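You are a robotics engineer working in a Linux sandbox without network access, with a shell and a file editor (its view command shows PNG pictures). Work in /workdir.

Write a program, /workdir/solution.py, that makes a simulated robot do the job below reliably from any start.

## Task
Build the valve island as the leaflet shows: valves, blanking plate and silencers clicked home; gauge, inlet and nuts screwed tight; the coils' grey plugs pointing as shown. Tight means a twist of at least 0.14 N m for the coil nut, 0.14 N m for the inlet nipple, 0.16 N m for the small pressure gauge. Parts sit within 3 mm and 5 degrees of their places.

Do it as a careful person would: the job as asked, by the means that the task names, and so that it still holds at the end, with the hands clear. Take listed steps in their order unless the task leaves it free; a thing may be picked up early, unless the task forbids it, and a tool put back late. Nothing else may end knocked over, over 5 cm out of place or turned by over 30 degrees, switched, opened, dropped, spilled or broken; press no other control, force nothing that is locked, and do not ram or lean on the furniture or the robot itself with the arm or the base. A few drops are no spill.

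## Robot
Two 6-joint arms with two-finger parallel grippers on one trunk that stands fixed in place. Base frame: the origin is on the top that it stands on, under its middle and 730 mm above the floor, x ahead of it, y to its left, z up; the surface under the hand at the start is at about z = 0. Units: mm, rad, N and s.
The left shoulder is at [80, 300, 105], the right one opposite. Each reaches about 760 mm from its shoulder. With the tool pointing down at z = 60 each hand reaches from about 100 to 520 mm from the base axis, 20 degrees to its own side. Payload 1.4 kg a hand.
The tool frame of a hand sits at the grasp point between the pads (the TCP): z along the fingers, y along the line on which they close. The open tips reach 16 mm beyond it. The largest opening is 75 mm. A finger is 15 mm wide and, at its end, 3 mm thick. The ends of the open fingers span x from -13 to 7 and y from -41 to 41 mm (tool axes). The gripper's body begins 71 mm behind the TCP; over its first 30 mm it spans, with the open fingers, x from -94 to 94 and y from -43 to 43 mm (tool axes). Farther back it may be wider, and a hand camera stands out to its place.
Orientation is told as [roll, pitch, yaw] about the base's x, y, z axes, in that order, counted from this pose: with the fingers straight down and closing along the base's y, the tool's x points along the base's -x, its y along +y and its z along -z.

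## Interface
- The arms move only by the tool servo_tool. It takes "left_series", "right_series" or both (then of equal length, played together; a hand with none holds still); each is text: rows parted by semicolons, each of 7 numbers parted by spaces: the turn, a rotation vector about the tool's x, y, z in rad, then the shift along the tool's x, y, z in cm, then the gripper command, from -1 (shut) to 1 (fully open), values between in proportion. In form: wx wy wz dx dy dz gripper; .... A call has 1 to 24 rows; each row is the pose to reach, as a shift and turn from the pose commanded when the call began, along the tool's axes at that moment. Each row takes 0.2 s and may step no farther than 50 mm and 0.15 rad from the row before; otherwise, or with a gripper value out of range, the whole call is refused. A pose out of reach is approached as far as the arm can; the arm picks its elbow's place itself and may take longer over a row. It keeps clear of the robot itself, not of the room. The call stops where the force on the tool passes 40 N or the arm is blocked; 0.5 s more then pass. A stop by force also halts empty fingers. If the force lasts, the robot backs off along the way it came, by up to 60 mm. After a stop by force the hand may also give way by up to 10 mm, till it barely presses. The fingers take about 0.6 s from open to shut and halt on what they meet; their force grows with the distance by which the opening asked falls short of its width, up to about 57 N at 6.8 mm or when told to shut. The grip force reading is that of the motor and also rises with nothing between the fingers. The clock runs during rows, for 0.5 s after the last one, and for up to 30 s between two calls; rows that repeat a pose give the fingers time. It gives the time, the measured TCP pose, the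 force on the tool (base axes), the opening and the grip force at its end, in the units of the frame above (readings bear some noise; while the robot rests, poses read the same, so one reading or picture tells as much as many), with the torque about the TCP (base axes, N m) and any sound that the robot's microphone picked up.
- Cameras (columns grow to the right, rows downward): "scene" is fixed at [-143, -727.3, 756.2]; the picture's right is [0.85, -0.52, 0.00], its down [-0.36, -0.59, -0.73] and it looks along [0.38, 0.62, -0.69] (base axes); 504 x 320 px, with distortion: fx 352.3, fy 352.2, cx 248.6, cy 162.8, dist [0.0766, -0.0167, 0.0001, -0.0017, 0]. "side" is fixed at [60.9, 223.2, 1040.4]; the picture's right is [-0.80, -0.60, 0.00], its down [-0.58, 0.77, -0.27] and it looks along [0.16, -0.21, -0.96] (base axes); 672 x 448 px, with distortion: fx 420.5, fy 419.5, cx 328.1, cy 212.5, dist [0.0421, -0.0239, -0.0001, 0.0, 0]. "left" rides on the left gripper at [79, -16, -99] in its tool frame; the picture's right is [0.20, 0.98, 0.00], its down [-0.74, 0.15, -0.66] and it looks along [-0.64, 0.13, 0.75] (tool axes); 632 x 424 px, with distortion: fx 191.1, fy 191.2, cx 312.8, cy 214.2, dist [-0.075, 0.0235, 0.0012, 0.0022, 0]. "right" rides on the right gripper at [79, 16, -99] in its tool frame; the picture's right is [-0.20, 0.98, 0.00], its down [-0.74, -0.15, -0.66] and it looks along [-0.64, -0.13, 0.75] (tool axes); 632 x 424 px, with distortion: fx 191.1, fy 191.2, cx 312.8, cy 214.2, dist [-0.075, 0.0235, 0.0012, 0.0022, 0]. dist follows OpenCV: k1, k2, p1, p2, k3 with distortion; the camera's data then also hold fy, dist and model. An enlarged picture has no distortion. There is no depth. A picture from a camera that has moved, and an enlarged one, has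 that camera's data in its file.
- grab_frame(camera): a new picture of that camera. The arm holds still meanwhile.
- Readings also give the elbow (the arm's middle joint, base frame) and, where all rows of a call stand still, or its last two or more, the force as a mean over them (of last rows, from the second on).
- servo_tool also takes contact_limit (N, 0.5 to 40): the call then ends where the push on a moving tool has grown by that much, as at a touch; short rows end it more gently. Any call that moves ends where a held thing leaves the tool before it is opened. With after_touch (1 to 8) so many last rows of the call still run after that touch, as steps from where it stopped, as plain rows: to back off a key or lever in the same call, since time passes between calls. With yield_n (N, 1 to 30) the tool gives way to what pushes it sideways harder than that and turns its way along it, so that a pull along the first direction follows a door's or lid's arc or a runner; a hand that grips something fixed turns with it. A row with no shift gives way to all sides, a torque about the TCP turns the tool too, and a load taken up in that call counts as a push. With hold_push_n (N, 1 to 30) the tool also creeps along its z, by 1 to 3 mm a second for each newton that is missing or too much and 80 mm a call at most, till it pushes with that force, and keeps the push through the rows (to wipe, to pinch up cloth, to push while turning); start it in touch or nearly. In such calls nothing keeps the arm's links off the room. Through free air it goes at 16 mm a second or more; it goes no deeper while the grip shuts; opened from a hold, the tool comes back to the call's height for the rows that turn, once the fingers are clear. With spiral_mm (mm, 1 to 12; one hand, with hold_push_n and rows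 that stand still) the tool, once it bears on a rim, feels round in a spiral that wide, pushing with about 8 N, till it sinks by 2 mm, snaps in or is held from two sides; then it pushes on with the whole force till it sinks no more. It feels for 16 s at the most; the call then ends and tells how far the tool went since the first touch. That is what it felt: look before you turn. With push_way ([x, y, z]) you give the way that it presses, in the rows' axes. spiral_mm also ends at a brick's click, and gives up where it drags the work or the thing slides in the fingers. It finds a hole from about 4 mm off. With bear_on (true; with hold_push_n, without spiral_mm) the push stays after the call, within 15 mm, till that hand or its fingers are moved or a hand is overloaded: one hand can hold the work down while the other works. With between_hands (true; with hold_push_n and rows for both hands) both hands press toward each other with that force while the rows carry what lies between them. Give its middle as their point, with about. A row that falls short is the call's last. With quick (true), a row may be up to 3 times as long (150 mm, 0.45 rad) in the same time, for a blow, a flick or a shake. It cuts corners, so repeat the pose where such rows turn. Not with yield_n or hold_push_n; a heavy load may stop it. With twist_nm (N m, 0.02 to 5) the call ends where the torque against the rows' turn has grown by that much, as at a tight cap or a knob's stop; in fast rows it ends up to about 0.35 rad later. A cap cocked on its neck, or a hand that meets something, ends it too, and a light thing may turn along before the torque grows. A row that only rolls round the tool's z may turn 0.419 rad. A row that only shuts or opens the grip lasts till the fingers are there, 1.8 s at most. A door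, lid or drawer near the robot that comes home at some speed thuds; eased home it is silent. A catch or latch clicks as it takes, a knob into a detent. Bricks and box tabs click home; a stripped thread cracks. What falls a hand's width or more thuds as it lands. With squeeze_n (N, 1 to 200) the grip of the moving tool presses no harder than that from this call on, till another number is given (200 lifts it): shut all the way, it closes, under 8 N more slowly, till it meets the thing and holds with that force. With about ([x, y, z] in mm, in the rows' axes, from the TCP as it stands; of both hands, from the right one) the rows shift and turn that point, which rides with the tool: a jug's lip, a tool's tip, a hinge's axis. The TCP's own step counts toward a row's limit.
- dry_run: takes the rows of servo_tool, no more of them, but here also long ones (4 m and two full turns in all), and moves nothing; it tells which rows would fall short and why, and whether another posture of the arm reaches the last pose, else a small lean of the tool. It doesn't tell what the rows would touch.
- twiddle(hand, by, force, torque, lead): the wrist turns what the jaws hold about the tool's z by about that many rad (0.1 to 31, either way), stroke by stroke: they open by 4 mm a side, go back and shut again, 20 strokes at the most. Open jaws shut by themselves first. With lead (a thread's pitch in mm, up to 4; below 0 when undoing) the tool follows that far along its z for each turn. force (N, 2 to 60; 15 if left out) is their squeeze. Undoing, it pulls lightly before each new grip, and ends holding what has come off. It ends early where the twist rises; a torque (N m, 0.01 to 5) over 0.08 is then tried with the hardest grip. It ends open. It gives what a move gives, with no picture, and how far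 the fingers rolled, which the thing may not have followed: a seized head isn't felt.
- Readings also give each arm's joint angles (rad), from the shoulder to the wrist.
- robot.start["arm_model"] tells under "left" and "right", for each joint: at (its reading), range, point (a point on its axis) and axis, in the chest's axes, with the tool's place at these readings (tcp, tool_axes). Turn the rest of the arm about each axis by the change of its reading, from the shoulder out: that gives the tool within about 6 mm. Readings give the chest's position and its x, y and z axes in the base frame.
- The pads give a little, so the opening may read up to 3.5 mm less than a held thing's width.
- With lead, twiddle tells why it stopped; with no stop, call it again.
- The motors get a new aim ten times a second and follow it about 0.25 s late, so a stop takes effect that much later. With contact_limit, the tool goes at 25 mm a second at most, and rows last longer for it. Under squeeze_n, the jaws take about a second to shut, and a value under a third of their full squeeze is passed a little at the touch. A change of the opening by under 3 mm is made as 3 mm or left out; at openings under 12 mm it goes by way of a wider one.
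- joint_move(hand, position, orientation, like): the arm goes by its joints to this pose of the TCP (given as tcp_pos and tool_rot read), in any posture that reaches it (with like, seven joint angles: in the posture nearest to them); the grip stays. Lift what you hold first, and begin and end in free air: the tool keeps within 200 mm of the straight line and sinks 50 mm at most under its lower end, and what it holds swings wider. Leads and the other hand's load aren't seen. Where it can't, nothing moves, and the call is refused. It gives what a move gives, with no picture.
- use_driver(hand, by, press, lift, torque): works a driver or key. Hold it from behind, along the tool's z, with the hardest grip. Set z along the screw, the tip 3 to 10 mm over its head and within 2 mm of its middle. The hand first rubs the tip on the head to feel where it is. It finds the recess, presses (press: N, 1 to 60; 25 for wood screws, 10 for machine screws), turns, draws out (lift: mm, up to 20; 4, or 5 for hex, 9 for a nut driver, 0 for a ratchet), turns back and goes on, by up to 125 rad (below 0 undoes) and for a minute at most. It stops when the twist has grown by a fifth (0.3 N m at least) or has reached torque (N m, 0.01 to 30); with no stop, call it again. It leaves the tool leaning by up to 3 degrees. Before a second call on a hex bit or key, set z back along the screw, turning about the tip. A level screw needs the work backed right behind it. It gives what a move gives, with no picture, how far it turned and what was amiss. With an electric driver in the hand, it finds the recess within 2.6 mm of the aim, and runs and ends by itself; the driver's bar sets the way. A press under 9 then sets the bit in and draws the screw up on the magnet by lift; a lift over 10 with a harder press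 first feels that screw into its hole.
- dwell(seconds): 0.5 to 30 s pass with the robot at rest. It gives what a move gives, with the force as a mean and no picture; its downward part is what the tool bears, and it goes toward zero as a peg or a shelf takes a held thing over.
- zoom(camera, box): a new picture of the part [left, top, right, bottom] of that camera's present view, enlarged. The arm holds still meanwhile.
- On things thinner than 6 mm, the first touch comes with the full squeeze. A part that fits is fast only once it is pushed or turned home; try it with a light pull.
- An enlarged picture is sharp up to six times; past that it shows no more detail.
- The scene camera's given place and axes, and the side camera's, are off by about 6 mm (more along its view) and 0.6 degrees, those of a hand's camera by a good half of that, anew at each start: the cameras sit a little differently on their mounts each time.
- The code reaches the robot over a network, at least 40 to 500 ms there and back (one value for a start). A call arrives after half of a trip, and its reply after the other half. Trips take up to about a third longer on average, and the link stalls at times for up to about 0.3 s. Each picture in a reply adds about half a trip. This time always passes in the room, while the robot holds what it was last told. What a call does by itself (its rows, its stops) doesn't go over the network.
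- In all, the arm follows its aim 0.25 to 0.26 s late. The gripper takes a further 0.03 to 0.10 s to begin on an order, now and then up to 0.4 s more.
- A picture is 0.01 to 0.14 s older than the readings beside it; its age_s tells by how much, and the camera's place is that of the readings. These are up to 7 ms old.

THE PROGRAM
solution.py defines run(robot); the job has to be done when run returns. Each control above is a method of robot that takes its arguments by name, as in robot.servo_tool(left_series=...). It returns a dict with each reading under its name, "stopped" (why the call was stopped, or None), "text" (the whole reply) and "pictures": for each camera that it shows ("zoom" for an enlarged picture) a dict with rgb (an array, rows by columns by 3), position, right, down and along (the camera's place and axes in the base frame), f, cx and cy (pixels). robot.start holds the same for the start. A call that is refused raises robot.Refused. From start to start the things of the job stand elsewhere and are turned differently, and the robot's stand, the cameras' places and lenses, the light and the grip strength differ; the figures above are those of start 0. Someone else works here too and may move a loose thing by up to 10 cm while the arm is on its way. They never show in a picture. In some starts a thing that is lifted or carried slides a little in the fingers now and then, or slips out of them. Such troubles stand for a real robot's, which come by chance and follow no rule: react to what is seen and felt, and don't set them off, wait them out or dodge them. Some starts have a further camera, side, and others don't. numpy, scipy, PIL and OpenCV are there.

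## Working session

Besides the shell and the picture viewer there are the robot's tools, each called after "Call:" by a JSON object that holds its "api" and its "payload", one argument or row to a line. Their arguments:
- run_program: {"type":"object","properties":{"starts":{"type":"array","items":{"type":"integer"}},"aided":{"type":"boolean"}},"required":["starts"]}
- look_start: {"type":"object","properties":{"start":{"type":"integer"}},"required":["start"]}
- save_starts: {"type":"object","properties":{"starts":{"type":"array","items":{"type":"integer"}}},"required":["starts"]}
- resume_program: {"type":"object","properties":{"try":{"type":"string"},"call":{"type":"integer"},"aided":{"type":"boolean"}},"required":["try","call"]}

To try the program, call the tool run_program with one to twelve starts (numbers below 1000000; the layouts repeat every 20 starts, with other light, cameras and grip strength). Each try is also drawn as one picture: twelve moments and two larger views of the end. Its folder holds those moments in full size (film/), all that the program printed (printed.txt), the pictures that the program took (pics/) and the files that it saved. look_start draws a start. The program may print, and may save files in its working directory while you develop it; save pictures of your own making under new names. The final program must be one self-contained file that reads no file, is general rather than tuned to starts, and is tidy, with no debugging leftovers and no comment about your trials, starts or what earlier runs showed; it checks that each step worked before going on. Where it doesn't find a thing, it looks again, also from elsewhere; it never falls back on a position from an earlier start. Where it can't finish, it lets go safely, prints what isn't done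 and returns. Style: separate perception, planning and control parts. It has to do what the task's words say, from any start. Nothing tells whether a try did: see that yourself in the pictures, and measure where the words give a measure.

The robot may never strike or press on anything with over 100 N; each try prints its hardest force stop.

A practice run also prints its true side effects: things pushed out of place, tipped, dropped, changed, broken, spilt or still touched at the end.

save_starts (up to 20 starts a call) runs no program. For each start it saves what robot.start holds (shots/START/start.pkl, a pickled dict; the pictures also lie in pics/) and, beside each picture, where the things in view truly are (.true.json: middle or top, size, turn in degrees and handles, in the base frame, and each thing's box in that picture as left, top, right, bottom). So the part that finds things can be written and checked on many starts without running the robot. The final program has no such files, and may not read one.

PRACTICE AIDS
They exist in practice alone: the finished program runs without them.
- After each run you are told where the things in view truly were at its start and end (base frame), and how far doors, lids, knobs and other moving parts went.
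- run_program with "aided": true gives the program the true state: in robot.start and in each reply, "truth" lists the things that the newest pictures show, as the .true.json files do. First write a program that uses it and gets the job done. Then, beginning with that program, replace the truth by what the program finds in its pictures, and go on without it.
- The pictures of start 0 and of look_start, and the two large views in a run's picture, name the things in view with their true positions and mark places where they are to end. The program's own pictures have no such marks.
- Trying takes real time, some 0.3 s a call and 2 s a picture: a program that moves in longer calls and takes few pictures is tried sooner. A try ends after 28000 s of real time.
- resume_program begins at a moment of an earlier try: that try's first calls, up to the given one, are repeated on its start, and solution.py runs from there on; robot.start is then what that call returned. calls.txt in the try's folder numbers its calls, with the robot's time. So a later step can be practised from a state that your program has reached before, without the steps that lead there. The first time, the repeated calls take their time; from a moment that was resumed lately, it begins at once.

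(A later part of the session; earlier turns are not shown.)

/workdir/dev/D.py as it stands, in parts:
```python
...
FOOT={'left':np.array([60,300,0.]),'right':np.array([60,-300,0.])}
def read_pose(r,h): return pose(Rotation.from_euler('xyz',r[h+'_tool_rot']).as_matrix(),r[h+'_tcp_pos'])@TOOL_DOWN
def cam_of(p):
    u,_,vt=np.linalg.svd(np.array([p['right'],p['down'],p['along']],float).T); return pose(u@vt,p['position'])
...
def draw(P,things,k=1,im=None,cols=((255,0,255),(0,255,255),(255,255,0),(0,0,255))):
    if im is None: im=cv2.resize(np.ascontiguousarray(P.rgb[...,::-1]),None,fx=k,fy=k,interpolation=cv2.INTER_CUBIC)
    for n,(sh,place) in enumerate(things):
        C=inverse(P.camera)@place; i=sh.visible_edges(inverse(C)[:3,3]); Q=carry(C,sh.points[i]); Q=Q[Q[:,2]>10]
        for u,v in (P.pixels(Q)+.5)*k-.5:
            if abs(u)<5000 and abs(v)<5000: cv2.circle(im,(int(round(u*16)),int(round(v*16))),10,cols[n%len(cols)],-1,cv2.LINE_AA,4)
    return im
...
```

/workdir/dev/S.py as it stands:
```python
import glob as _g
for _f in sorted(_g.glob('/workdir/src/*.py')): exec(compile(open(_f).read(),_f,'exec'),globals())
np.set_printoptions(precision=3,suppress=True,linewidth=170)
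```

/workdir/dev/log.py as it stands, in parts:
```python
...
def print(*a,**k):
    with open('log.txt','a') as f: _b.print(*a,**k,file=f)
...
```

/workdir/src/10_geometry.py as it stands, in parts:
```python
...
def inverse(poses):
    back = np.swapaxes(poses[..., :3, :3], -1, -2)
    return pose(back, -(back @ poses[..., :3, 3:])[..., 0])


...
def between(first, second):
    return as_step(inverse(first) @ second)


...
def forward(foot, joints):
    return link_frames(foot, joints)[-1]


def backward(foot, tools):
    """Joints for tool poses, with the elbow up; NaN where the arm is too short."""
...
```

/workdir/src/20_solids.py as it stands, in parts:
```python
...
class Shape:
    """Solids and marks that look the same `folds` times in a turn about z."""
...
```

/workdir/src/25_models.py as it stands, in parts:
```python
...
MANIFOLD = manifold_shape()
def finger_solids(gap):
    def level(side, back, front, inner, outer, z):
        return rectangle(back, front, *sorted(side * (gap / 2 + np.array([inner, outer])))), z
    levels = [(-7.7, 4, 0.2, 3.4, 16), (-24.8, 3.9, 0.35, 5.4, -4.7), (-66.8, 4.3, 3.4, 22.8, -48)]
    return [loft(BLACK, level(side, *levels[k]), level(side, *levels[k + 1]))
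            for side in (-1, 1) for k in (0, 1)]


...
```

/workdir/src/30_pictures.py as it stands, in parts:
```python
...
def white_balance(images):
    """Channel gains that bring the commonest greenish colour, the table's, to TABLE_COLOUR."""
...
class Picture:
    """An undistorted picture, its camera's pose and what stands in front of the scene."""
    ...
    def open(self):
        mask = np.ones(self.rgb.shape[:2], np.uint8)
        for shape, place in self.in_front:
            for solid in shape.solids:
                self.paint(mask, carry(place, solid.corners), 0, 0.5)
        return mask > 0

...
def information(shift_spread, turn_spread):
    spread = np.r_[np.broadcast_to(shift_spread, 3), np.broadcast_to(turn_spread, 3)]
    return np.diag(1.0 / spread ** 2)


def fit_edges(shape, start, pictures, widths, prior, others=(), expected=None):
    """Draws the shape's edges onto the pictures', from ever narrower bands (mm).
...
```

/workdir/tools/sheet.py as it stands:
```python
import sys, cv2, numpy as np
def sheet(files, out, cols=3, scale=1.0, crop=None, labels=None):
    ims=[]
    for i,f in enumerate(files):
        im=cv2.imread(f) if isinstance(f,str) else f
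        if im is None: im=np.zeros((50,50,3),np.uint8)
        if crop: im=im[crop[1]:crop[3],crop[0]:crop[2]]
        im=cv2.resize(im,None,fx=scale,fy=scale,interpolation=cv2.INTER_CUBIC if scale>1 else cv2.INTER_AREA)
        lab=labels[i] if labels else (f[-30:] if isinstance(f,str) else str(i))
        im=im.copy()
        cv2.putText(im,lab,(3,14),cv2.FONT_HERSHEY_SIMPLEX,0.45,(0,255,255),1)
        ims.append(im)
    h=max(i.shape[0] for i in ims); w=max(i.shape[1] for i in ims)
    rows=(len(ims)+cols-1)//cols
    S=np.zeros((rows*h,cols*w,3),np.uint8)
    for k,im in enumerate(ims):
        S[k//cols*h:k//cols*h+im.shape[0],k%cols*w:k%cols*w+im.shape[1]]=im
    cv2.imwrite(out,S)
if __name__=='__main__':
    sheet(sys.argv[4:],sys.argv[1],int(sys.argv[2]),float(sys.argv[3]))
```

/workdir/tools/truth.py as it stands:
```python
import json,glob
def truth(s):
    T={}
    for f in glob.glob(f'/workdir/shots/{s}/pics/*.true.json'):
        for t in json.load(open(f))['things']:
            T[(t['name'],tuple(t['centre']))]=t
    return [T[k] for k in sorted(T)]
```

Call:
{"api": "run_program", "payload": {
  "starts": [49,50]
}}

```text
start 49: the program ran to its end; ended at 230 s after 132 calls; force stops 0; side effects: none; picture: runs/011_start49/film.png
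truly, at the start (base frame, mm): valve manifold middle [303.0, 49.0, 20.0], turned 1.0 degrees; solenoid coil middle [378.0, 336.0, 23.0], turned 41.0 degrees; solenoid coil middle [501.0, 419.0, 16.0], turned -95.0 degrees; solenoid coil middle [458.0, 233.0, 23.0], turned -121.0 degrees; blue valve middle [276.0, 246.0, 22.0], turned 129.0 degrees; coil nut middle [258.0, -241.0, 15.0], turned -82.0 degrees; red valve middle [282.0, 407.0, 22.0], turned 9.0 degrees; coil nut middle [327.0, -173.0, 11.0], turned -27.0 degrees; green valve middle [311.0, 312.0, 43.0], turned -88.0 degrees; coil nut middle [490.0, -407.0, 15.0], turned 67.0 degrees; blanking plate middle [329.0, -356.0, 17.0], turned -91.0 degrees; silencer middle [509.0, -293.0, 8.0], turned 14.0 degrees; silencer middle [417.0, -195.0, 17.0], turned -116.0 degrees; inlet nipple middle [377.0, -211.0, 19.0], turned 83.0 degrees; small pressure gauge middle [387.0, -342.0, 24.0], turned 18.0 degrees; valve board middle [356.0, 314.0, 10.0], turned -88.0 degrees
truly, at the end (base frame, mm): valve manifold middle [303.0, 49.0, 20.0], turned 1.0 degrees; solenoid coil middle [378.0, 336.0, 23.0], turned 41.0 degrees; solenoid coil middle [501.0, 419.0, 16.0], turned -95.0 degrees; solenoid coil middle [458.0, 233.0, 23.0], turned -121.0 degrees; blue valve middle [276.0, 246.0, 22.0], turned 129.0 degrees; coil nut middle [258.0, -241.0, 15.0], turned -82.0 degrees; red valve middle [282.0, 407.0, 22.0], turned 9.0 degrees; coil nut middle [327.0, -173.0, 11.0], turned -27.0 degrees; green valve middle [311.0, 312.0, 43.0], turned -88.0 degrees; coil nut middle [490.0, -407.0, 15.0], turned 67.0 degrees; blanking plate middle [329.0, -356.0, 17.0], turned -91.0 degrees; silencer middle [509.0, -293.0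, 8.0], turned 14.0 degrees; silencer middle [417.0, -195.0, 17.0], turned -116.0 degrees; inlet nipple middle [377.0, -211.0, 19.0], turned 83.0 degrees; small pressure gauge middle [387.0, -342.0, 24.0], turned 18.0 degrees; black plug middle [256.0, 479.0, 7.0], turned 90.0 degrees

start 50: the program ran to its end; ended at 133 s after 132 calls; force stops 0; side effects: none; picture: runs/011_start50/film.png
truly, at the start (base frame, mm): valve manifold middle [232.0, 6.0, 20.0], turned 139.0 degrees; solenoid coil middle [404.0, 426.0, 23.0], turned -50.0 degrees; solenoid coil middle [361.0, 363.0, 23.0], turned -162.0 degrees; solenoid coil middle [443.0, 278.0, 23.0], turned 3.0 degrees; blue valve middle [247.0, 237.0, 22.0], turned 166.0 degrees; coil nut middle [252.0, -191.0, 10.0], turned -171.0 degrees; red valve middle [205.0, 434.0, 22.0], turned 90.0 degrees; green valve middle [273.0, 310.0, 43.0], turned -90.0 degrees; coil nut middle [339.0, -393.0, 15.0], turned -5.0 degrees; blanking plate middle [443.0, -260.0, 17.0], turned -124.0 degrees; silencer middle [450.0, -414.0, 17.0], turned 82.0 degrees; silencer middle [422.0, -208.0, 17.0], turned 172.0 degrees; inlet nipple middle [338.0, -235.0, 19.0], turned -5.0 degrees; small pressure gauge middle [286.0, -390.0, 27.0], turned 174.0 degrees; valve board middle [318.0, 310.0, 10.0], turned -90.0 degrees; fittings board middle [323.0, -324.0, 13.0], turned -84.0 degrees
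truly, at the end (base frame, mm): valve manifold middle [232.0, 6.0, 20.0], turned 139.0 degrees; solenoid coil middle [404.0, 426.0, 23.0], turned -50.0 degrees; solenoid coil middle [361.0, 363.0, 23.0], turned -162.0 degrees; solenoid coil middle [443.0, 278.0, 23.0], turned 3.0 degrees; blue valve middle [247.0, 237.0, 22.0], turned 166.0 degrees; coil nut middle [252.0, -191.0, 10.0], turned -171.0 degrees; red valve middle [205.0, 434.0, 22.0], turned 90.0 degrees; green valve middle [273.0, 310.0, 43.0], turned -90.0 degrees; coil nut middle [339.0, -393.0, 15.0], turned -5.0 degrees; blanking plate middle [443.0, -260.0, 17.0], turned -124.0 degrees; silencer middle [450.0, -414.0, 17.0], turned 82.0 degrees; silencer middle [422.0, -208.0, 17.0], turned 172.0 degrees; inlet nipple middle [338.0, -235.0, 19.0], turned -5.0 degrees; small pressure gauge middle [286.0, -390.0, 27.0], turned 174.0 degrees; fittings board middle [323.0, -324.0, 13.0], turned -84.0 degrees
```

```bash
cd /workdir; cat runs/011_start49/log.txt; tail -5 runs/011_start50/log.txt
```

```text
left mount [ 3.903 -0.217 -4.736 -0.004  0.001  0.003]
right mount [ 3.319 -2.156 -2.331 -0.003  0.004  0.002]
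[np.float64(0.85), np.float64(0.9)] [array([306.,  33.,   4.]), array([295.,  79.,  13.])]
242
  0.75 [ 1.2  2.3 -0.8] [ 0.014 -0.007  0.   ] 0.88
  0.82 [-0.5 -1.6  1.4] [-0.017  0.007  0.006] 0.79
  0.74 [-0.5  3.8 -1.5] [0.002 0.001 0.004] 0.86
  0.87 [-1.8 -0.3 -1.9] [-0.002  0.01  -0.   ] 0.87
  0.85 [-1.9 -0.9 -1.5] [-0.006  0.003 -0.002] 0.91
no path
  0.78 [1.9 3.3 1. ] [-0.017  0.009 -0.002] 0.29
  0.85 [1.4 0.2 0.9] [-0.008  0.001 -0.005] 0.77
  0.77 [ 0.1  2.7 -2.5] [0.01  0.01  0.005] 0.71
  0.77 [-1.5  1.5 -1.7] [0.003 0.002 0.001] 0.83
184
  0.77 [2.6 0.9 1.2] [-0.01  -0.004 -0.006] 0.89
  0.87 [-1.7 -1.  -2.7] [ 0.021  0.005 -0.003] 0.58
  0.79 [ 0.2 -1.1  0.3] [-0.014 -0.003 -0.   ] 0.85
  0.85 [ 2.3 -0.5  0.5] [ 0.016 -0.003  0.   ] 0.71
  0.74 [ 0.8 -2.4  1.9] [ 0.011  0.008 -0.005] 0.53
  0.75 [-1.4  3.3  2.4] [ 0.008  0.002 -0.   ] 0.69
  0.74 [-0.5  2.5  0.6] [ 0.015  0.006 -0.002] 0.68
  0.85 [-1.3  0.2 -2.2] [0.011 0.002 0.007] 0.55
  0.81 [-0.2  1.2  1.3] [0.011 0.002 0.001] 0.85
  0.78 [-0.9  1.6  2.6] [ 0.003 -0.001 -0.003] 0.75
[0.86 0.76 0.61 0.69 0.81 0.84 0.78 0.34 0.71 0.74 0.83 0.59 0.47 0.43 0.66 0.55 0.67 0.78 0.54 0.84 0.75]
[array([-0.002,  0.   ,  0.003,  0.034,  0.01 , -0.005]), array([-0.007,  0.003,  0.005,  0.063,  0.039,  0.009])] [293.913  45.114   0.   ] 0.7002404861329659
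[-1.237  0.283  0.359 -0.001  0.    -0.001]
[-0.949 -0.163  0.591  0.     0.002  0.   ]
  0.77 [0.  1.3 8.1] [-0.021 -0.    -0.003] 0.78
[0.71 0.42 0.66 0.43 0.33 0.34 0.23 0.27 0.4  0.76 0.95 0.96 0.27 0.59 0.67 0.73 0.76 0.78]
[array([-0.016,  0.003, -0.008, -0.032,  0.013, -0.019]), array([-0.045,  0.003, -0.004,  0.027, -0.008,  0.001])] [236.446  -0.547   0.   ] 137.3783511306561
[-0.946  0.235  0.592  0.002  0.001 -0.   ]
[-0.352 -0.456  0.001 -0.001 -0.004  0.001]
```

```bash
cd /workdir; cat >> dev/D.py <<'E'
def load(pat):
    """new-style logs: pictures with calibrated cameras"""
    out=[]
    for f in sorted(glob.glob(pat)):
        D=pickle.load(open(f,'rb')); res=[l for l in D['log'] if l['tag']=='result'][-1]; L=[l for l in D['log'] if 'pic' in l]
        s=int(f.split('start')[1].split('/')[0])
        for l in L: l['pic']['rgb']=cv2.imdecode(l['pic']['rgb'],1)
        for i,h in enumerate(('left','right')):
            ls=[l for l in L if l['hand']==h]; g=white_balance([l['pic']['rgb'] for l in ls[:14]])
            for l in ls:
                l.update(run=f,s=s,res=res,i=i); l['q']=backward(FOOT[h],read_pose(l['r'],h)); l['T']=forward(FOOT[h],l['q']+res['errors'][i])
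                l['P']=P=Picture(l['pic'],l['T']@res['mounts'][i],g); P.in_front=[(Shape(finger_solids(l['r'][h+'_finger_gap']),spacing=50),inverse(res['mounts'][i]))]
        out+=L
    return out
E
cat > /tmp/a.py <<'E'
import sys; sys.path[:0]=['dev']
from D import *
L=load('runs/011*/parts.pkl')
ims=[]
for l in L:
    if l['tag']=='detail':
        f=fit_edges(MANIFOLD,l['res']['man'],[l['P']],(6,3,1.5,.7,.4),information(10,.03)); ims.append(draw(l['P'],[(MANIFOLD,f.place)])); print(f.share)
sheet(ims,'v/a.png',3,1)
print([np.round(between(cam_of(l['pic'])@inverse(inverse(read_pose(L[0 if l['i']==0 else 3]['r'],l['hand']))@cam_of(L[0 if l['i']==0 else 3]['pic'])),read_pose(l['r'],l['hand']))[:3],1) for l in L[:20] if l['tag']=='cal'])
E
python /tmp/a.py
```

```text
0.8278975220208058
0.7977197049114817
0.22511636785788977
0.6747170840673459
0.8193415901956349
[array([-0.2,  0.4,  0. ]), array([ 0.6,  0.2, -0.1]), array([ 0.5,  0.4, -0.1]), array([ 0.7, -0.2, -0.4]), array([-0.2,  0.1, -0.1]), array([ 0.3,  0.1, -0.1]), array([ 0.6,  0.2, -0.1]), array([ 0. ,  0.9, -0.2]), array([-0.4,  0.2,  0. ]), array([0.1, 0.3, 0.1]), array([ 1.3, -0.3,  0.2]), array([ 1.1, -0.6,  0.2]), array([ 0.9, -0.3, -0.1]), array([ 0.7, -0.1, -0.4])]
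```

View /workdir/v/a.png

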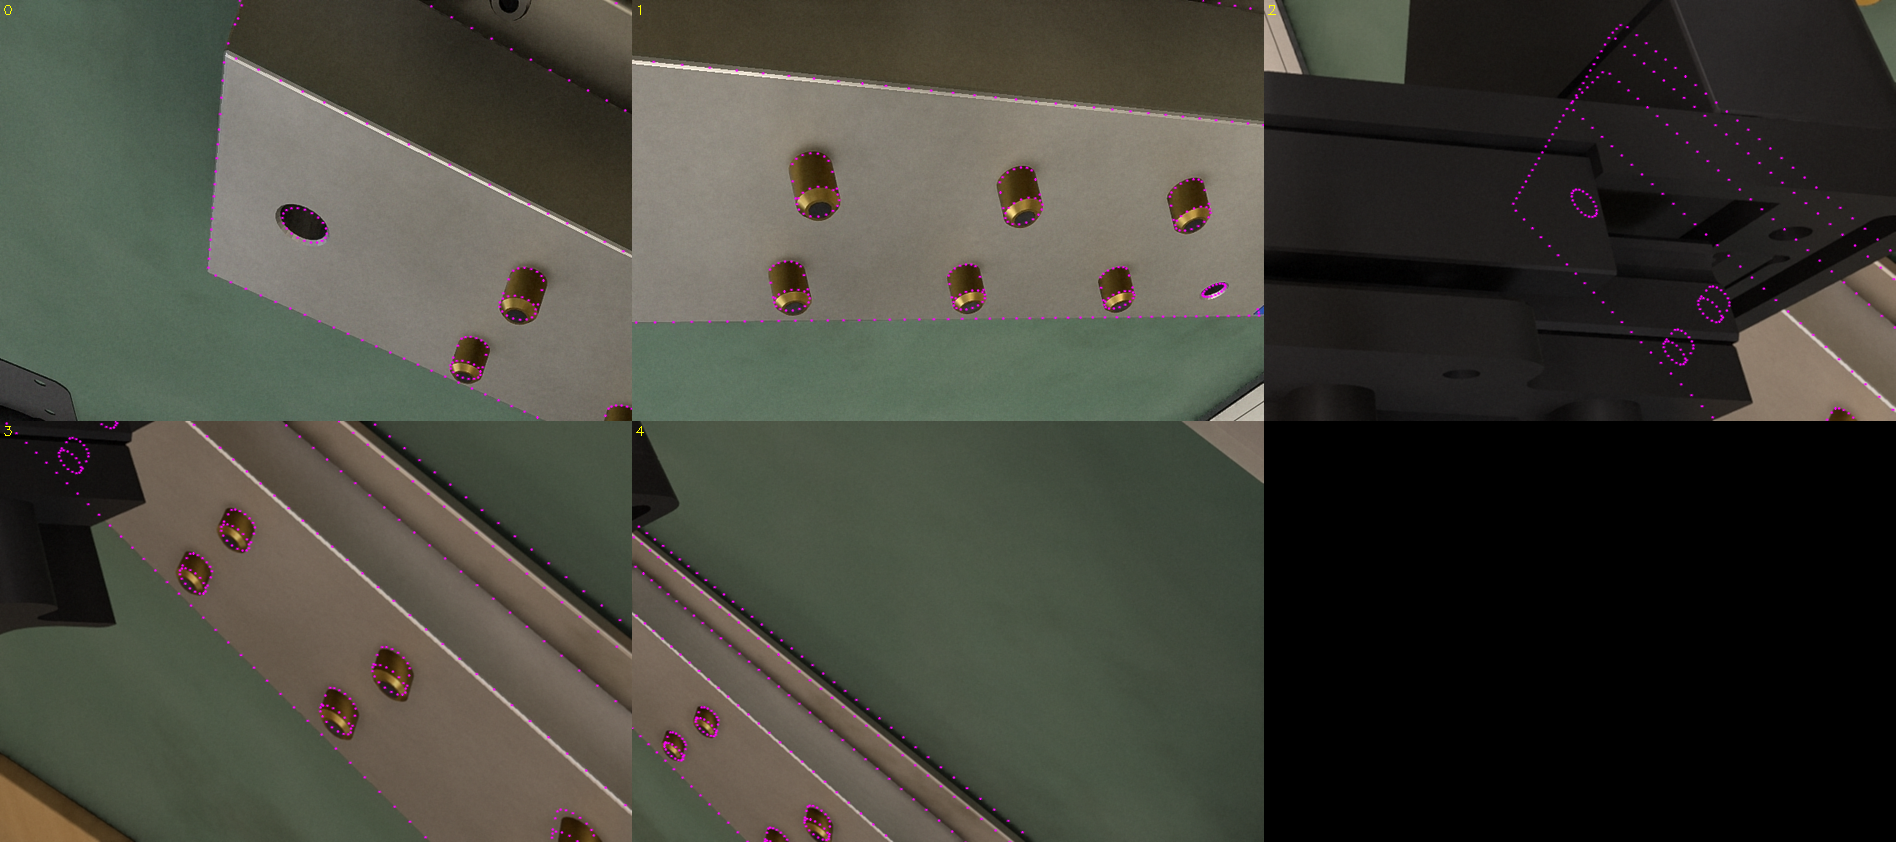

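```bash
cd /workdir; cat > /tmp/a.py <<'E'
import sys; sys.path[:0]=['dev']
from D import *
L=load('runs/011*/parts.pkl')
last=None
for l in L:
    e=l['q']-l['aim']; t=l['r']['text'].split('\n'); extra=[x for x in t if not x.startswith(('left_','right_','time','chest')) and 'allow a turn' not in x]
    if extra or (np.abs(e).max()>.03 and last!=(l['s'],l['hand'])): print(l['s'],l['hand'],l['tag'],l['aim'].round(2),e.round(3),extra); last=(l['s'],l['hand'])
print([(l['s'],l['hand'][0],round(float(np.abs(l['q']-l['aim']).max()),2)) for l in L if np.abs(l['q']-l['aim']).max()>.03])
E
python /tmp/a.py; head -30 runs/011_start50/calls.txt | cut -c1-200
```

```text
49 left survey [0.86 0.26 1.4  1.34 0.36 0.07] [0. 0. 0. 0. 0. 0.] ['the left forearm leant on something, up to 19 N', 'stops so far: 1', 'stopped in row 5 (left hand): the arm was blocked; the commanded pose is now the measured one']
49 left survey [ 1.16 -0.14  1.92  1.37  0.34 -1.67] [-0.003  0.013 -0.01  -0.009  0.002  0.006] ['the left forearm leant on something, up to 6 N', 'stops so far: 1']
49 left survey [ 0.49 -0.22  2.    1.05  0.26 -1.68] [-0.004  0.01  -0.011  0.006 -0.002 -0.008] ['stops so far: 1']
49 left survey [ 0.26 -0.55  2.28  0.83  0.02 -1.72] [ 0.012  0.007 -0.002 -0.003  0.012  0.009] ['stops so far: 1']
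49 left survey [ 0.11 -0.52  2.11  1.41  0.06 -0.96] [ 0.014  0.001  0.011 -0.012 -0.005  0.009] ['stops so far: 1']
49 left survey [-0.22 -0.09  1.89  1.43  0.32 -1.47] [ 0.008 -0.004  0.011 -0.012 -0.013  0.006] ['stops so far: 1']
49 left survey [-0.48  0.02  1.89  1.16  0.56 -1.92] [ 0.009 -0.005 -0.007  0.002 -0.008  0.009] ['stops so far: 1']
49 left survey [ 0.57  0.44  1.22  1.38  0.25 -1.73] [-0.002 -0.013  0.017 -0.011 -0.006 -0.002] ['stops so far: 1']
49 left survey [-1.04  0.2   1.5   1.41  0.   -0.83] [ 0.005 -0.008  0.01  -0.011 -0.002  0.003] ['stops so far: 1']
49 left survey [-1.09  0.12  1.77  0.84 -0.43  1.38] [ 0.005 -0.007 -0.001 -0.003  0.001  0.003] ['stops so far: 1']
49 left survey [-0.84  0.02  1.79  1.12 -0.36  1.74] [-0.     0.009 -0.004 -0.01  -0.011 -0.001] ['stops so far: 1']
49 left survey [-1.07  0.51  1.16  1.35 -0.39  1.5 ] [ 0.006 -0.022  0.038 -0.017  0.004  0.005] ['stops so far: 1']
49 left survey [-0.01 -0.6   2.16  1.43 -0.08  1.48] [ 0.006  0.014 -0.006 -0.01  -0.006  0.011] ['stops so far: 1']
49 left survey [-0.2  -0.51  2.29  0.74  0.36  1.93] [ 0.01  -0.005 -0.001  0.007 -0.005  0.005] ['stops so far: 1']
49 left detail [-0.63 -0.46  2.29  0.74  0.68  0.59] [ 0.008 -0.002 -0.003 -0.001 -0.     0.011] ['stops so far: 1']
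49 left detail [-0.88 -0.51  2.37  0.41  0.06  0.58] [ 0.013 -0.008 -0.001  0.001  0.011  0.009] ['stops so far: 1']
49 right survey [-0.56  0.43  1.06  1.25 -0.08 -0.12] [ 0.001 -0.014 -0.01   0.011  0.007  0.005] ['stops so far: 1']
49 right survey [-0.78  0.5   1.25  1.35 -0.61  0.26] [ 0.001 -0.016 -0.021 -0.001  0.011 -0.004] ['stops so far: 1']
49 right survey [-0.89  0.14  1.59  1.41 -0.07  1.39] [-0.001  0.008 -0.016 -0.002 -0.01  -0.012] ['stops so far: 1']
49 right survey [-0.65  0.42  1.42  1.32 -0.64  1.66] [-0.005 -0.014 -0.014  0.015  0.013 -0.007] ['stops so far: 1']
49 right survey [-0.69  0.51  1.16  1.43 -0.46  1.76] [0. 0. 0. 0. 0. 0.] ['the right forearm leant on something, up to 14 N', 'stops so far: 2', 'stopped in row 5 (right hand): the arm was blocked (forearm on something outside); the commanded pose is now the measured one']
49 right survey [-0.39 -0.38  2.04  1.35 -0.05  1.6 ] [ 0.001 -0.006  0.008 -0.014  0.001  0.008] ['stops so far: 2']
49 right survey [-0.74 -0.53  2.31  1.42 -0.63  1.56] [-0.003  0.003  0.001 -0.014  0.004 -0.006] ['stops so far: 2']
49 right survey [-1.57 -0.34  2.28  1.43 -0.68  1.18] [ 0.007 -0.008  0.009 -0.023  0.006  0.011] ['stops so far: 2']
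49 right survey [ 0.41 -0.24  1.95  1.43 -0.05  1.12] [-0.012 -0.005  0.026 -0.023 -0.005  0.003] ['stops so far: 2']
49 right survey [ 0.8  -0.12  1.91  0.94  0.53  1.87] [-0.007 -0.009  0.023 -0.013 -0.002 -0.008] ['stops so far: 2']
49 right survey [1.27 0.17 1.48 1.43 0.36 0.3 ] [-0.006 -0.01   0.03  -0.026  0.012  0.003] ['stops so far: 2']
49 right survey [ 0.98  0.26  1.51  1.18  0.34 -1.6 ] [-0.    -0.003  0.01  -0.003  0.009  0.004] ['stops so far: 2']
49 right survey [ 0.86  0.03  1.7   1.4  -0.01 -1.86] [-0.005 -0.013  0.016 -0.019  0.006 -0.001] ['stops so far: 2']
49 right survey [ 0.66 -0.17  1.97  1.04  0.28 -1.94] [-0.004 -0.001  0.007 -0.02  -0.003 -0.004] ['stops so far: 2']
49 right survey [ 0.51 -0.53  2.3   0.77  0.12 -1.93] [ 0.007  0.01   0.003 -0.007  0.016 -0.004] ['stops so far: 2']
49 right survey [-0.92 -0.09  1.82  1.28 -0.01 -1.78] [-0.001 -0.004  0.014 -0.018  0.002 -0.01 ] ['stops so far: 2']
50 left cal [-0.11 -1.12  2.53  1.36  0.54 -1.84] [-0.691 -0.093 -0.048 -0.154 -0.542  0.062] ["left hand out of reach, approached as far as the arm can: row 4 (row 4: the arm would meet the robot's body; short by 1.0 mm and 0.07 rad)"]
50 left cal [-0.79  0.21  1.59  1.15  0.59  1.56] [-0.749  0.076 -0.014  0.085 -1.092 -2.8  ] ["left hand out of reach, approached as far as the arm can: row 1 (row 1: the arm would meet the robot's body; short by 4.0 mm and 0.087 rad)"]
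50 left cal [-0.96 -0.63  2.37  0.72  0.24  1.84] [-0.579  1.164 -1.223  0.811 -0.697 -2.937] ['left hand out of reach, approached as far as the arm can: row 3 (row 3: joint 4 at its end (1 is at the shoulder); short by 10.0 mm and 0.07 rad)']
50 left cal [-2.15 -0.58  2.59  1.14 -1.02  1.88] [ 0.668  1.201 -1.611  0.386  0.681 -2.734] ['left hand out of reach, approached as far as the arm can: row 3 (row 3: joint 4 at its end (1 is at the shoulder); short by 16.0 mm and 0.14 rad)']
50 right cal [ 0.33 -0.26  1.99  0.92 -0.58  0.02] [-0.421 -0.089 -0.221  0.279  0.3   -0.013] ['right hand out of reach, approached as far as the arm can: row 6 (row 6: the arm would meet the other arm; short by 20.0 mm and 0.087 rad)']
50 right cal [ 1.43 -0.08  1.95  0.64  0.23 -0.19] [-1.525 -0.266 -0.181  0.556 -0.51   0.199] ['right hand out of reach, approached as far as the arm can: row 1 (row 1: the arm would meet the other arm; short by 9.0 mm and 0.07 rad)']
50 right cal [ 1.44  0.2   1.67  1.37  0.64 -1.82] [-1.555 -0.449 -0.033  0.151 -0.757  0.823] ['right hand out of reach, approached as far as the arm can: row 9 (row 9: joint 4 at its end (1 is at the shoulder); short by 10.0 mm and 0.14 rad)']
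50 right cal [ 0.94 -0.27  1.92  1.1  -0.57 -1.8 ] [-1.03  -0.732  0.359 -0.363  0.385  1.458] ['right hand out of reach, approached as far as the arm can: row 9 (row 9: the arm would meet the other arm; short by 5.0 mm and 0.07 rad)']
50 right cal [1.24 0.34 1.36 1.43 0.33 1.63] [-1.669 -0.493  0.417 -0.039 -0.721  0.42 ] ['right hand out of reach, approached as far as the arm can: row 16 (row 16: joint 6 at its end (1 is at the shoulder); short by 1.0 mm and 0.07 rad)']
50 right cal [ 0.75  0.19  1.67  1.21 -0.63  1.74] [-1.211 -0.352  0.137  0.166  0.186  0.316] ['right hand out of reach, approached as far as the arm can: row 2 (row 2: joint 6 at its end (1 is at the shoulder); short by 5.0 mm and 0.122 rad)']
50 right cal [ 1.04 -0.44  2.2   0.81  0.12  1.39] [-1.135  0.081 -0.326  0.571 -0.05   0.574] ['right hand out of reach, approached as far as the arm can: row 7 (row 7: the arm would meet the other arm; short by 12.0 mm and 0.157 rad)']
50 right cal [ 0.11 -0.7   2.48  0.95 -0.57  1.79] [-0.325  0.214 -0.532  0.462  0.586  0.256] ['right hand out of reach, approached as far as the arm can: row 3 (row 3: joint 6 at its end (1 is at the shoulder); short by 12.0 mm and 0.105 rad)']
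50 left survey [ 0.37 -0.55  2.    1.43  0.17  0.18] [-2.072  0.958 -0.258 -0.97  -0.757 -2.232] ["left hand out of reach, approached as far as the arm can: row 1 (row 1: the arm would meet the robot's body; short by 14.0 mm and 0.052 rad)"]
50 left survey [ 0.35 -0.18  2.01  1.42  0.53 -0.03] [-2.046  0.583 -0.269 -0.967 -1.118 -2.021] ["left hand out of reach, approached as far as the arm can: row 1 (row 1: the arm would meet the robot's body; short by 9.0 mm and 0.07 rad)"]
50 left survey [ 1.3  -0.29  1.92  1.35  0.36  0.07] [-2.997  0.697 -0.161 -0.9   -0.955 -2.121] ['left hand out of reach, approached as far as the arm can: row 1 (row 1: joint 6 at its end (1 is at the shoulder); short by 11.0 mm and 0.052 rad)']
50 left survey [0.67 0.41 1.15 1.38 0.31 0.08] [-1.956  0.615 -0.807 -0.317 -0.5   -1.132] ['left hand out of reach, approached as far as the arm can: row 9 (row 9: the arm is stretched; short by 3.0 mm and 0.0 rad)']
50 left survey [ 0.55  0.17  1.61  1.14  0.19 -1.85] [-1.93   0.842 -1.261 -0.041 -0.567  0.041] ["left hand out of reach, approached as far as the arm can: row 7 (row 7: the arm can't take that pose from this posture; short by 12.0 mm and 0.122 rad)", 'the right upper arm leant on something, up to 6 N']
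50 left survey [ 0.51 -0.21  2.01  1.1   0.27 -1.66] [-1.914  0.985 -1.248 -0.297 -0.662 -0.138] ['left hand out of reach, approached as far as the arm can: row 2 (row 2: the arm would meet the other arm; short by 22.0 mm and 0.07 rad)']
50 left survey [ 0.3  -0.54  2.29  0.89  0.03 -1.69] [-1.695  1.316 -1.522 -0.082 -0.425 -0.105] ['left hand out of reach, approached as far as the arm can: row 1 (row 1: the arm would meet the other arm; short by 7.0 mm and 0.052 rad)']
50 left survey [ 0.31 -0.77  2.26  1.41  0.16 -1.13] [-1.707  1.54  -1.499 -0.608 -0.555 -0.665] ['left hand out of reach, approached as far as the arm can: row 1 (row 1: the arm would meet the other arm; short by 15.0 mm and 0.07 rad)']
50 left survey [-0.26 -0.35  2.07  1.36  0.25 -1.91] [-1.143  1.323 -1.757 -0.224 -0.609  0.071] ['left hand out of reach, approached as far as the arm can: row 2 (row 2: the arm is stretched; short by 34.0 mm and 0.122 rad)']
50 left survey [-0.94 -0.02  1.78  1.25  0.08 -1.08] [-0.46   0.989 -1.449 -0.126 -0.441 -0.748] ['left hand out of reach, approached as far as the arm can: row 1 (row 1: the arm is stretched; short by 4.0 mm and 0.052 rad)']
50 left survey [-1.02  0.28  1.49  1.08 -0.37  1.04] [-0.381  0.692 -1.177  0.055  0.007 -2.822] ["left hand out of reach, approached as far as the arm can: row 2 (row 2: the arm can't take that pose from this posture; short by 7.0 mm and 0.122 rad)"]
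50 left survey [-1.06  0.5   1.2   1.41 -0.39  1.5 ] [-0.333  0.403 -0.728 -0.391  0.032 -3.244] ['left hand out of reach, approached as far as the arm can: row 2 (row 2: the arm would meet the other arm; short by 4.0 mm and 0.122 rad)']
50 left survey [-0.83  0.01  1.82  1.19 -0.37  1.75] [-0.566  0.909 -1.386 -0.143  0.005 -3.492] ["left hand out of reach, approached as far as the arm can: row 1 (row 1: the arm can't take that pose from this posture; short by 13.0 mm and 0.017 rad)"]
50 left survey [-1.22 -0.02  1.8   1.31 -0.29  1.87] [-0.175  0.928 -1.345 -0.285 -0.078 -3.596] ['left hand out of reach, approached as far as the arm can: row 1 (row 1: the arm would meet the other arm; short by 9.0 mm and 0.035 rad)']
50 left survey [-0.2  -0.53  2.31  0.81  0.35  1.94] [-1.19   1.476 -1.937  0.279 -0.714 -3.661] ['left hand out of reach, approached as far as the arm can: row 1 (row 1: the arm is stretched; short by 9.0 mm and 0.052 rad)']
50 left survey [ 1.19 -0.13  1.93  1.42  0.33 -1.65] [-2.579  0.847 -1.112 -0.618 -0.649 -0.403] ['left hand out of reach, approached as far as the arm can: row 4 (row 4: joint 6 at its end (1 is at the shoulder); short by 5.0 mm and 0.175 rad)']
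50 left detail [-1.03  0.14  1.75  0.6  -0.31 -0.43] [-0.393  0.637 -1.071  0.283 -0.032 -1.532] ['left hand out of reach, approached as far as the arm can: row 1 (row 1: the arm would meet the other arm; short by 16.0 mm and 0.14 rad)']
50 left detail [-0.79 -0.32  2.21  0.57  0.24 -0.11] [-0.634  1.096 -1.527  0.316 -0.582 -1.851] ['left hand out of reach, approached as far as the arm can: row 1 (row 1: the arm would meet the other arm; short by 17.0 mm and 0.052 rad)']
50 left detail [-0.72 -0.47  2.2   1.23  0.69  1.63] [-0.7    1.24  -1.519 -0.347 -1.037 -3.586] ['left hand out of reach, approached as far as the arm can: row 1 (row 1: the arm would meet the other arm; short by 6.0 mm and 0.07 rad)']
50 right survey [-0.51  0.44  1.07  1.27 -0.03 -0.11] [-0.374 -0.787  0.825 -0.022  0.012  1.169] ['right hand out of reach, approached as far as the arm can: row 5 (row 5: the arm would meet the other arm; short by 22.0 mm and 0.017 rad)']
50 right survey [-0.68  0.42  1.32  1.3  -0.68 -0.44] [-0.185 -1.063  1.002 -0.576  0.397  1.515] ['right hand out of reach, approached as far as the arm can: row 5 (row 5: the arm would meet the other arm; short by 3.0 mm and 0.035 rad)']
50 right survey [-0.87 -0.1   1.86  1.3   0.03 -1.77] [ 0.481 -0.547  0.294 -0.121 -0.024  2.59 ] ['right hand out of reach, approached as far as the arm can: row 7 (row 7: the arm would meet the other arm; short by 13.0 mm and 0.087 rad)']
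50 right survey [ 0.7  -0.17  2.    1.06  0.32 -1.93] [-1.289 -0.198 -0.22   0.363 -0.309  2.236] ['right hand out of reach, approached as far as the arm can: row 4 (row 4: the arm would meet the other arm; short by 20.0 mm and 0.087 rad)', 'the right forearm leant on something, up to 5 N']
50 right survey [ 0.56 -0.52  2.33  0.79  0.17 -1.92] [-1.149  0.162 -0.551  0.631 -0.143  2.229] ['right hand out of reach, approached as far as the arm can: row 1 (row 1: the arm would meet the other arm; short by 5.0 mm and 0.035 rad)', 'the right forearm leant on something, up to 6 N']
50 right survey [ 0.91  0.02  1.74  1.42  0.03 -1.85] [-1.816 -0.395 -0.002 -0.189 -0.413  1.751] ['right hand out of reach, approached as far as the arm can: row 4 (row 4: the arm would meet the other arm; short by 8.0 mm and 0.052 rad)', 'the right forearm leant on something, up to 22 N']
50 right survey [ 1.02  0.26  1.55  1.2   0.37 -1.59] [-1.932 -0.635  0.189  0.032 -0.757  1.492] ['right hand out of reach, approached as far as the arm can: row 1 (row 1: the arm would meet the other arm; short by 15.0 mm and 0.07 rad)', 'the right forearm leant on something, up to 20 N']
50 right survey [1.3  0.17 1.5  1.43 0.4  0.29] [-2.211 -0.551  0.242 -0.199 -0.784 -0.388] ['right hand out of reach, approached as far as the arm can: row 1 (row 1: the arm would meet the other arm; short by 6.0 mm and 0.07 rad)', 'the right forearm leant on something, up to 19 N']
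50 right survey [ 0.38 -0.5   2.14  1.34 -0.01  1.41] [-1.295  0.124 -0.399 -0.109 -0.368 -1.508] ['right hand out of reach, approached as far as the arm can: row 1 (row 1: the arm would meet the other arm; short by 7.0 mm and 0.07 rad)', 'the right forearm leant on something, up to 19 N']
50 right survey [-0.37 -0.38  2.07  1.36  0.01  1.58] [-0.537  0.001 -0.326 -0.121 -0.388 -1.681] ['right hand out of reach, approached as far as the arm can: row 1 (row 1: the arm would meet the other arm; short by 10.0 mm and 0.07 rad)', 'the right forearm leant on something, up to 19 N']
50 right survey [-0.7  -0.53  2.35  1.43 -0.57  1.56] [-0.214  0.149 -0.607 -0.193  0.189 -1.664] ['right hand out of reach, approached as far as the arm can: row 1 (row 1: the arm would meet the other arm; short by 7.0 mm and 0.07 rad)', 'the right forearm leant on something, up to 19 N']
50 right survey [-1.52 -0.34  2.31  1.43 -0.63  1.19] [ 0.609 -0.041 -0.575 -0.195  0.244 -1.296] ['right hand out of reach, approached as far as the arm can: row 1 (row 1: the arm would meet the other arm; short by 16.0 mm and 0.052 rad)', 'the right forearm leant on something, up to 20 N']
50 right survey [-0.86  0.14  1.61  1.42 -0.01  1.38] [ 0.529 -0.934  0.526 -0.623  0.233 -1.435] ['right hand out of reach, approached as far as the arm can: row 5 (row 5: the arm would meet the other arm; short by 10.0 mm and 0.052 rad)', 'the right forearm leant on something, up to 20 N']
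50 right survey [-0.61  0.42  1.45  1.33 -0.58  1.66] [ 0.283 -1.211  0.692 -0.53   0.802 -1.712] ['right hand out of reach, approached as far as the arm can: row 1 (row 1: the arm would meet the other arm; short by 13.0 mm and 0.035 rad)']
50 right survey [-0.83  0.6   1.12  1.4  -0.49  1.86] [ 0.961 -1.18   0.63  -0.316  1.005 -1.322] ['the right forearm leant on something, up to 5 N']
50 right survey [ 0.82 -0.12  1.93  0.95  0.58  1.84] [-0.698 -0.53  -0.012  0.009 -0.044 -1.366] ['right hand out of reach, approached as far as the arm can: row 2 (row 2: the arm would meet the other arm; short by 19.0 mm and 0.052 rad)']
[(49, 'l', 0.04), (50, 'l', 0.69), (50, 'l', 0.56), (50, 'l', 2.8), (50, 'l', 2.94), (50, 'l', 2.73), (50, 'r', 0.42), (50, 'r', 1.53), (50, 'r', 1.55), (50, 'r', 1.46), (50, 'r', 1.73), (50, 'r', 1.67), (50, 'r', 1.21), (50, 'r', 1.14), (50, 'r', 0.59), (50, 'l', 2.23), (50, 'l', 2.05), (50, 'l', 3.0), (50, 'l', 1.96), (50, 'l', 1.93), (50, 'l', 1.91), (50, 'l', 1.69), (50, 'l', 1.71), (50, 'l', 1.76), (50, 'l', 1.45), (50, 'l', 2.82), (50, 'l', 3.24), (50, 'l', 3.49), (50, 'l', 3.6), (50, 'l', 3.66), (50, 'l', 2.58), (50, 'l', 1.53), (50, 'l', 1.85), (50, 'l', 3.59), (50, 'r', 1.17), (50, 'r', 1.51), (50, 'r', 2.59), (50, 'r', 2.24), (50, 'r', 2.23), (50, 'r', 1.82), (50, 'r', 1.93), (50, 'r', 2.21), (50, 'r', 1.51), (50, 'r', 1.68), (50, 'r', 1.66), (50, 'r', 1.3), (50, 'r', 1.43), (50, 'r', 1.71), (50, 'r', 1.32), (50, 'r', 1.37)]
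1 2.8 s servo_tool
2 5.6 s servo_tool
3 8.1 s servo_tool
4 9.5 s servo_tool
5 9.6 s zoom
6 11.1 s servo_tool
7 11.2 s zoom
8 14.1 s servo_tool
9 14.2 s zoom
10 17.7 s servo_tool
11 20.1 s servo_tool
12 21.6 s servo_tool
13 21.7 s zoom
14 23.0 s servo_tool
15 23.1 s zoom
16 26.0 s servo_tool
17 26.1 s zoom
18 29.6 s servo_tool
19 33.7 s servo_tool
20 33.8 s zoom
21 36.4 s servo_tool
22 36.5 s zoom
23 39.2 s servo_tool
24 39.4 s zoom
25 41.2 s servo_tool
26 41.3 s zoom
27 44.7 s servo_tool
28 44.8 s zoom
29 47.2 s servo_tool
30 48.1 s servo_tool
```

```bash
cd /workdir; wc -l src/*.py dev/*.py tools/*.py; ls runs
```

```text
   17 src/00_head.py
  153 src/10_geometry.py
  169 src/20_solids.py
   45 src/25_models.py
  263 src/30_pictures.py
   84 src/35_calibration.py
  128 src/50_space.py
  111 src/60_arm.py
   75 dev/D.py
    3 dev/S.py
   49 dev/core.py
   38 dev/e1.py
   87 dev/e2.py
  167 dev/fit.py
   19 dev/log.py
   48 dev/m_fin.py
   16 dev/m_man.py
    9 dev/pl.py
   20 dev/rig.py
   16 dev/t1.py
   26 dev/t2.py
   37 dev/t3.py
   24 dev/t4.py
   20 tools/sheet.py
    7 tools/truth.py
 1631 total
002_start19
003_start19
004_start20
005_start26
005_start32
006_start26
006_start27
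006_start35
007_start26
008_start19
009_start19
009_start40
009_start41
009_start42
009_start43
009_start44
009_start45
009_start46
009_start47
009_start48
010_start54
011_start49
011_start50
```

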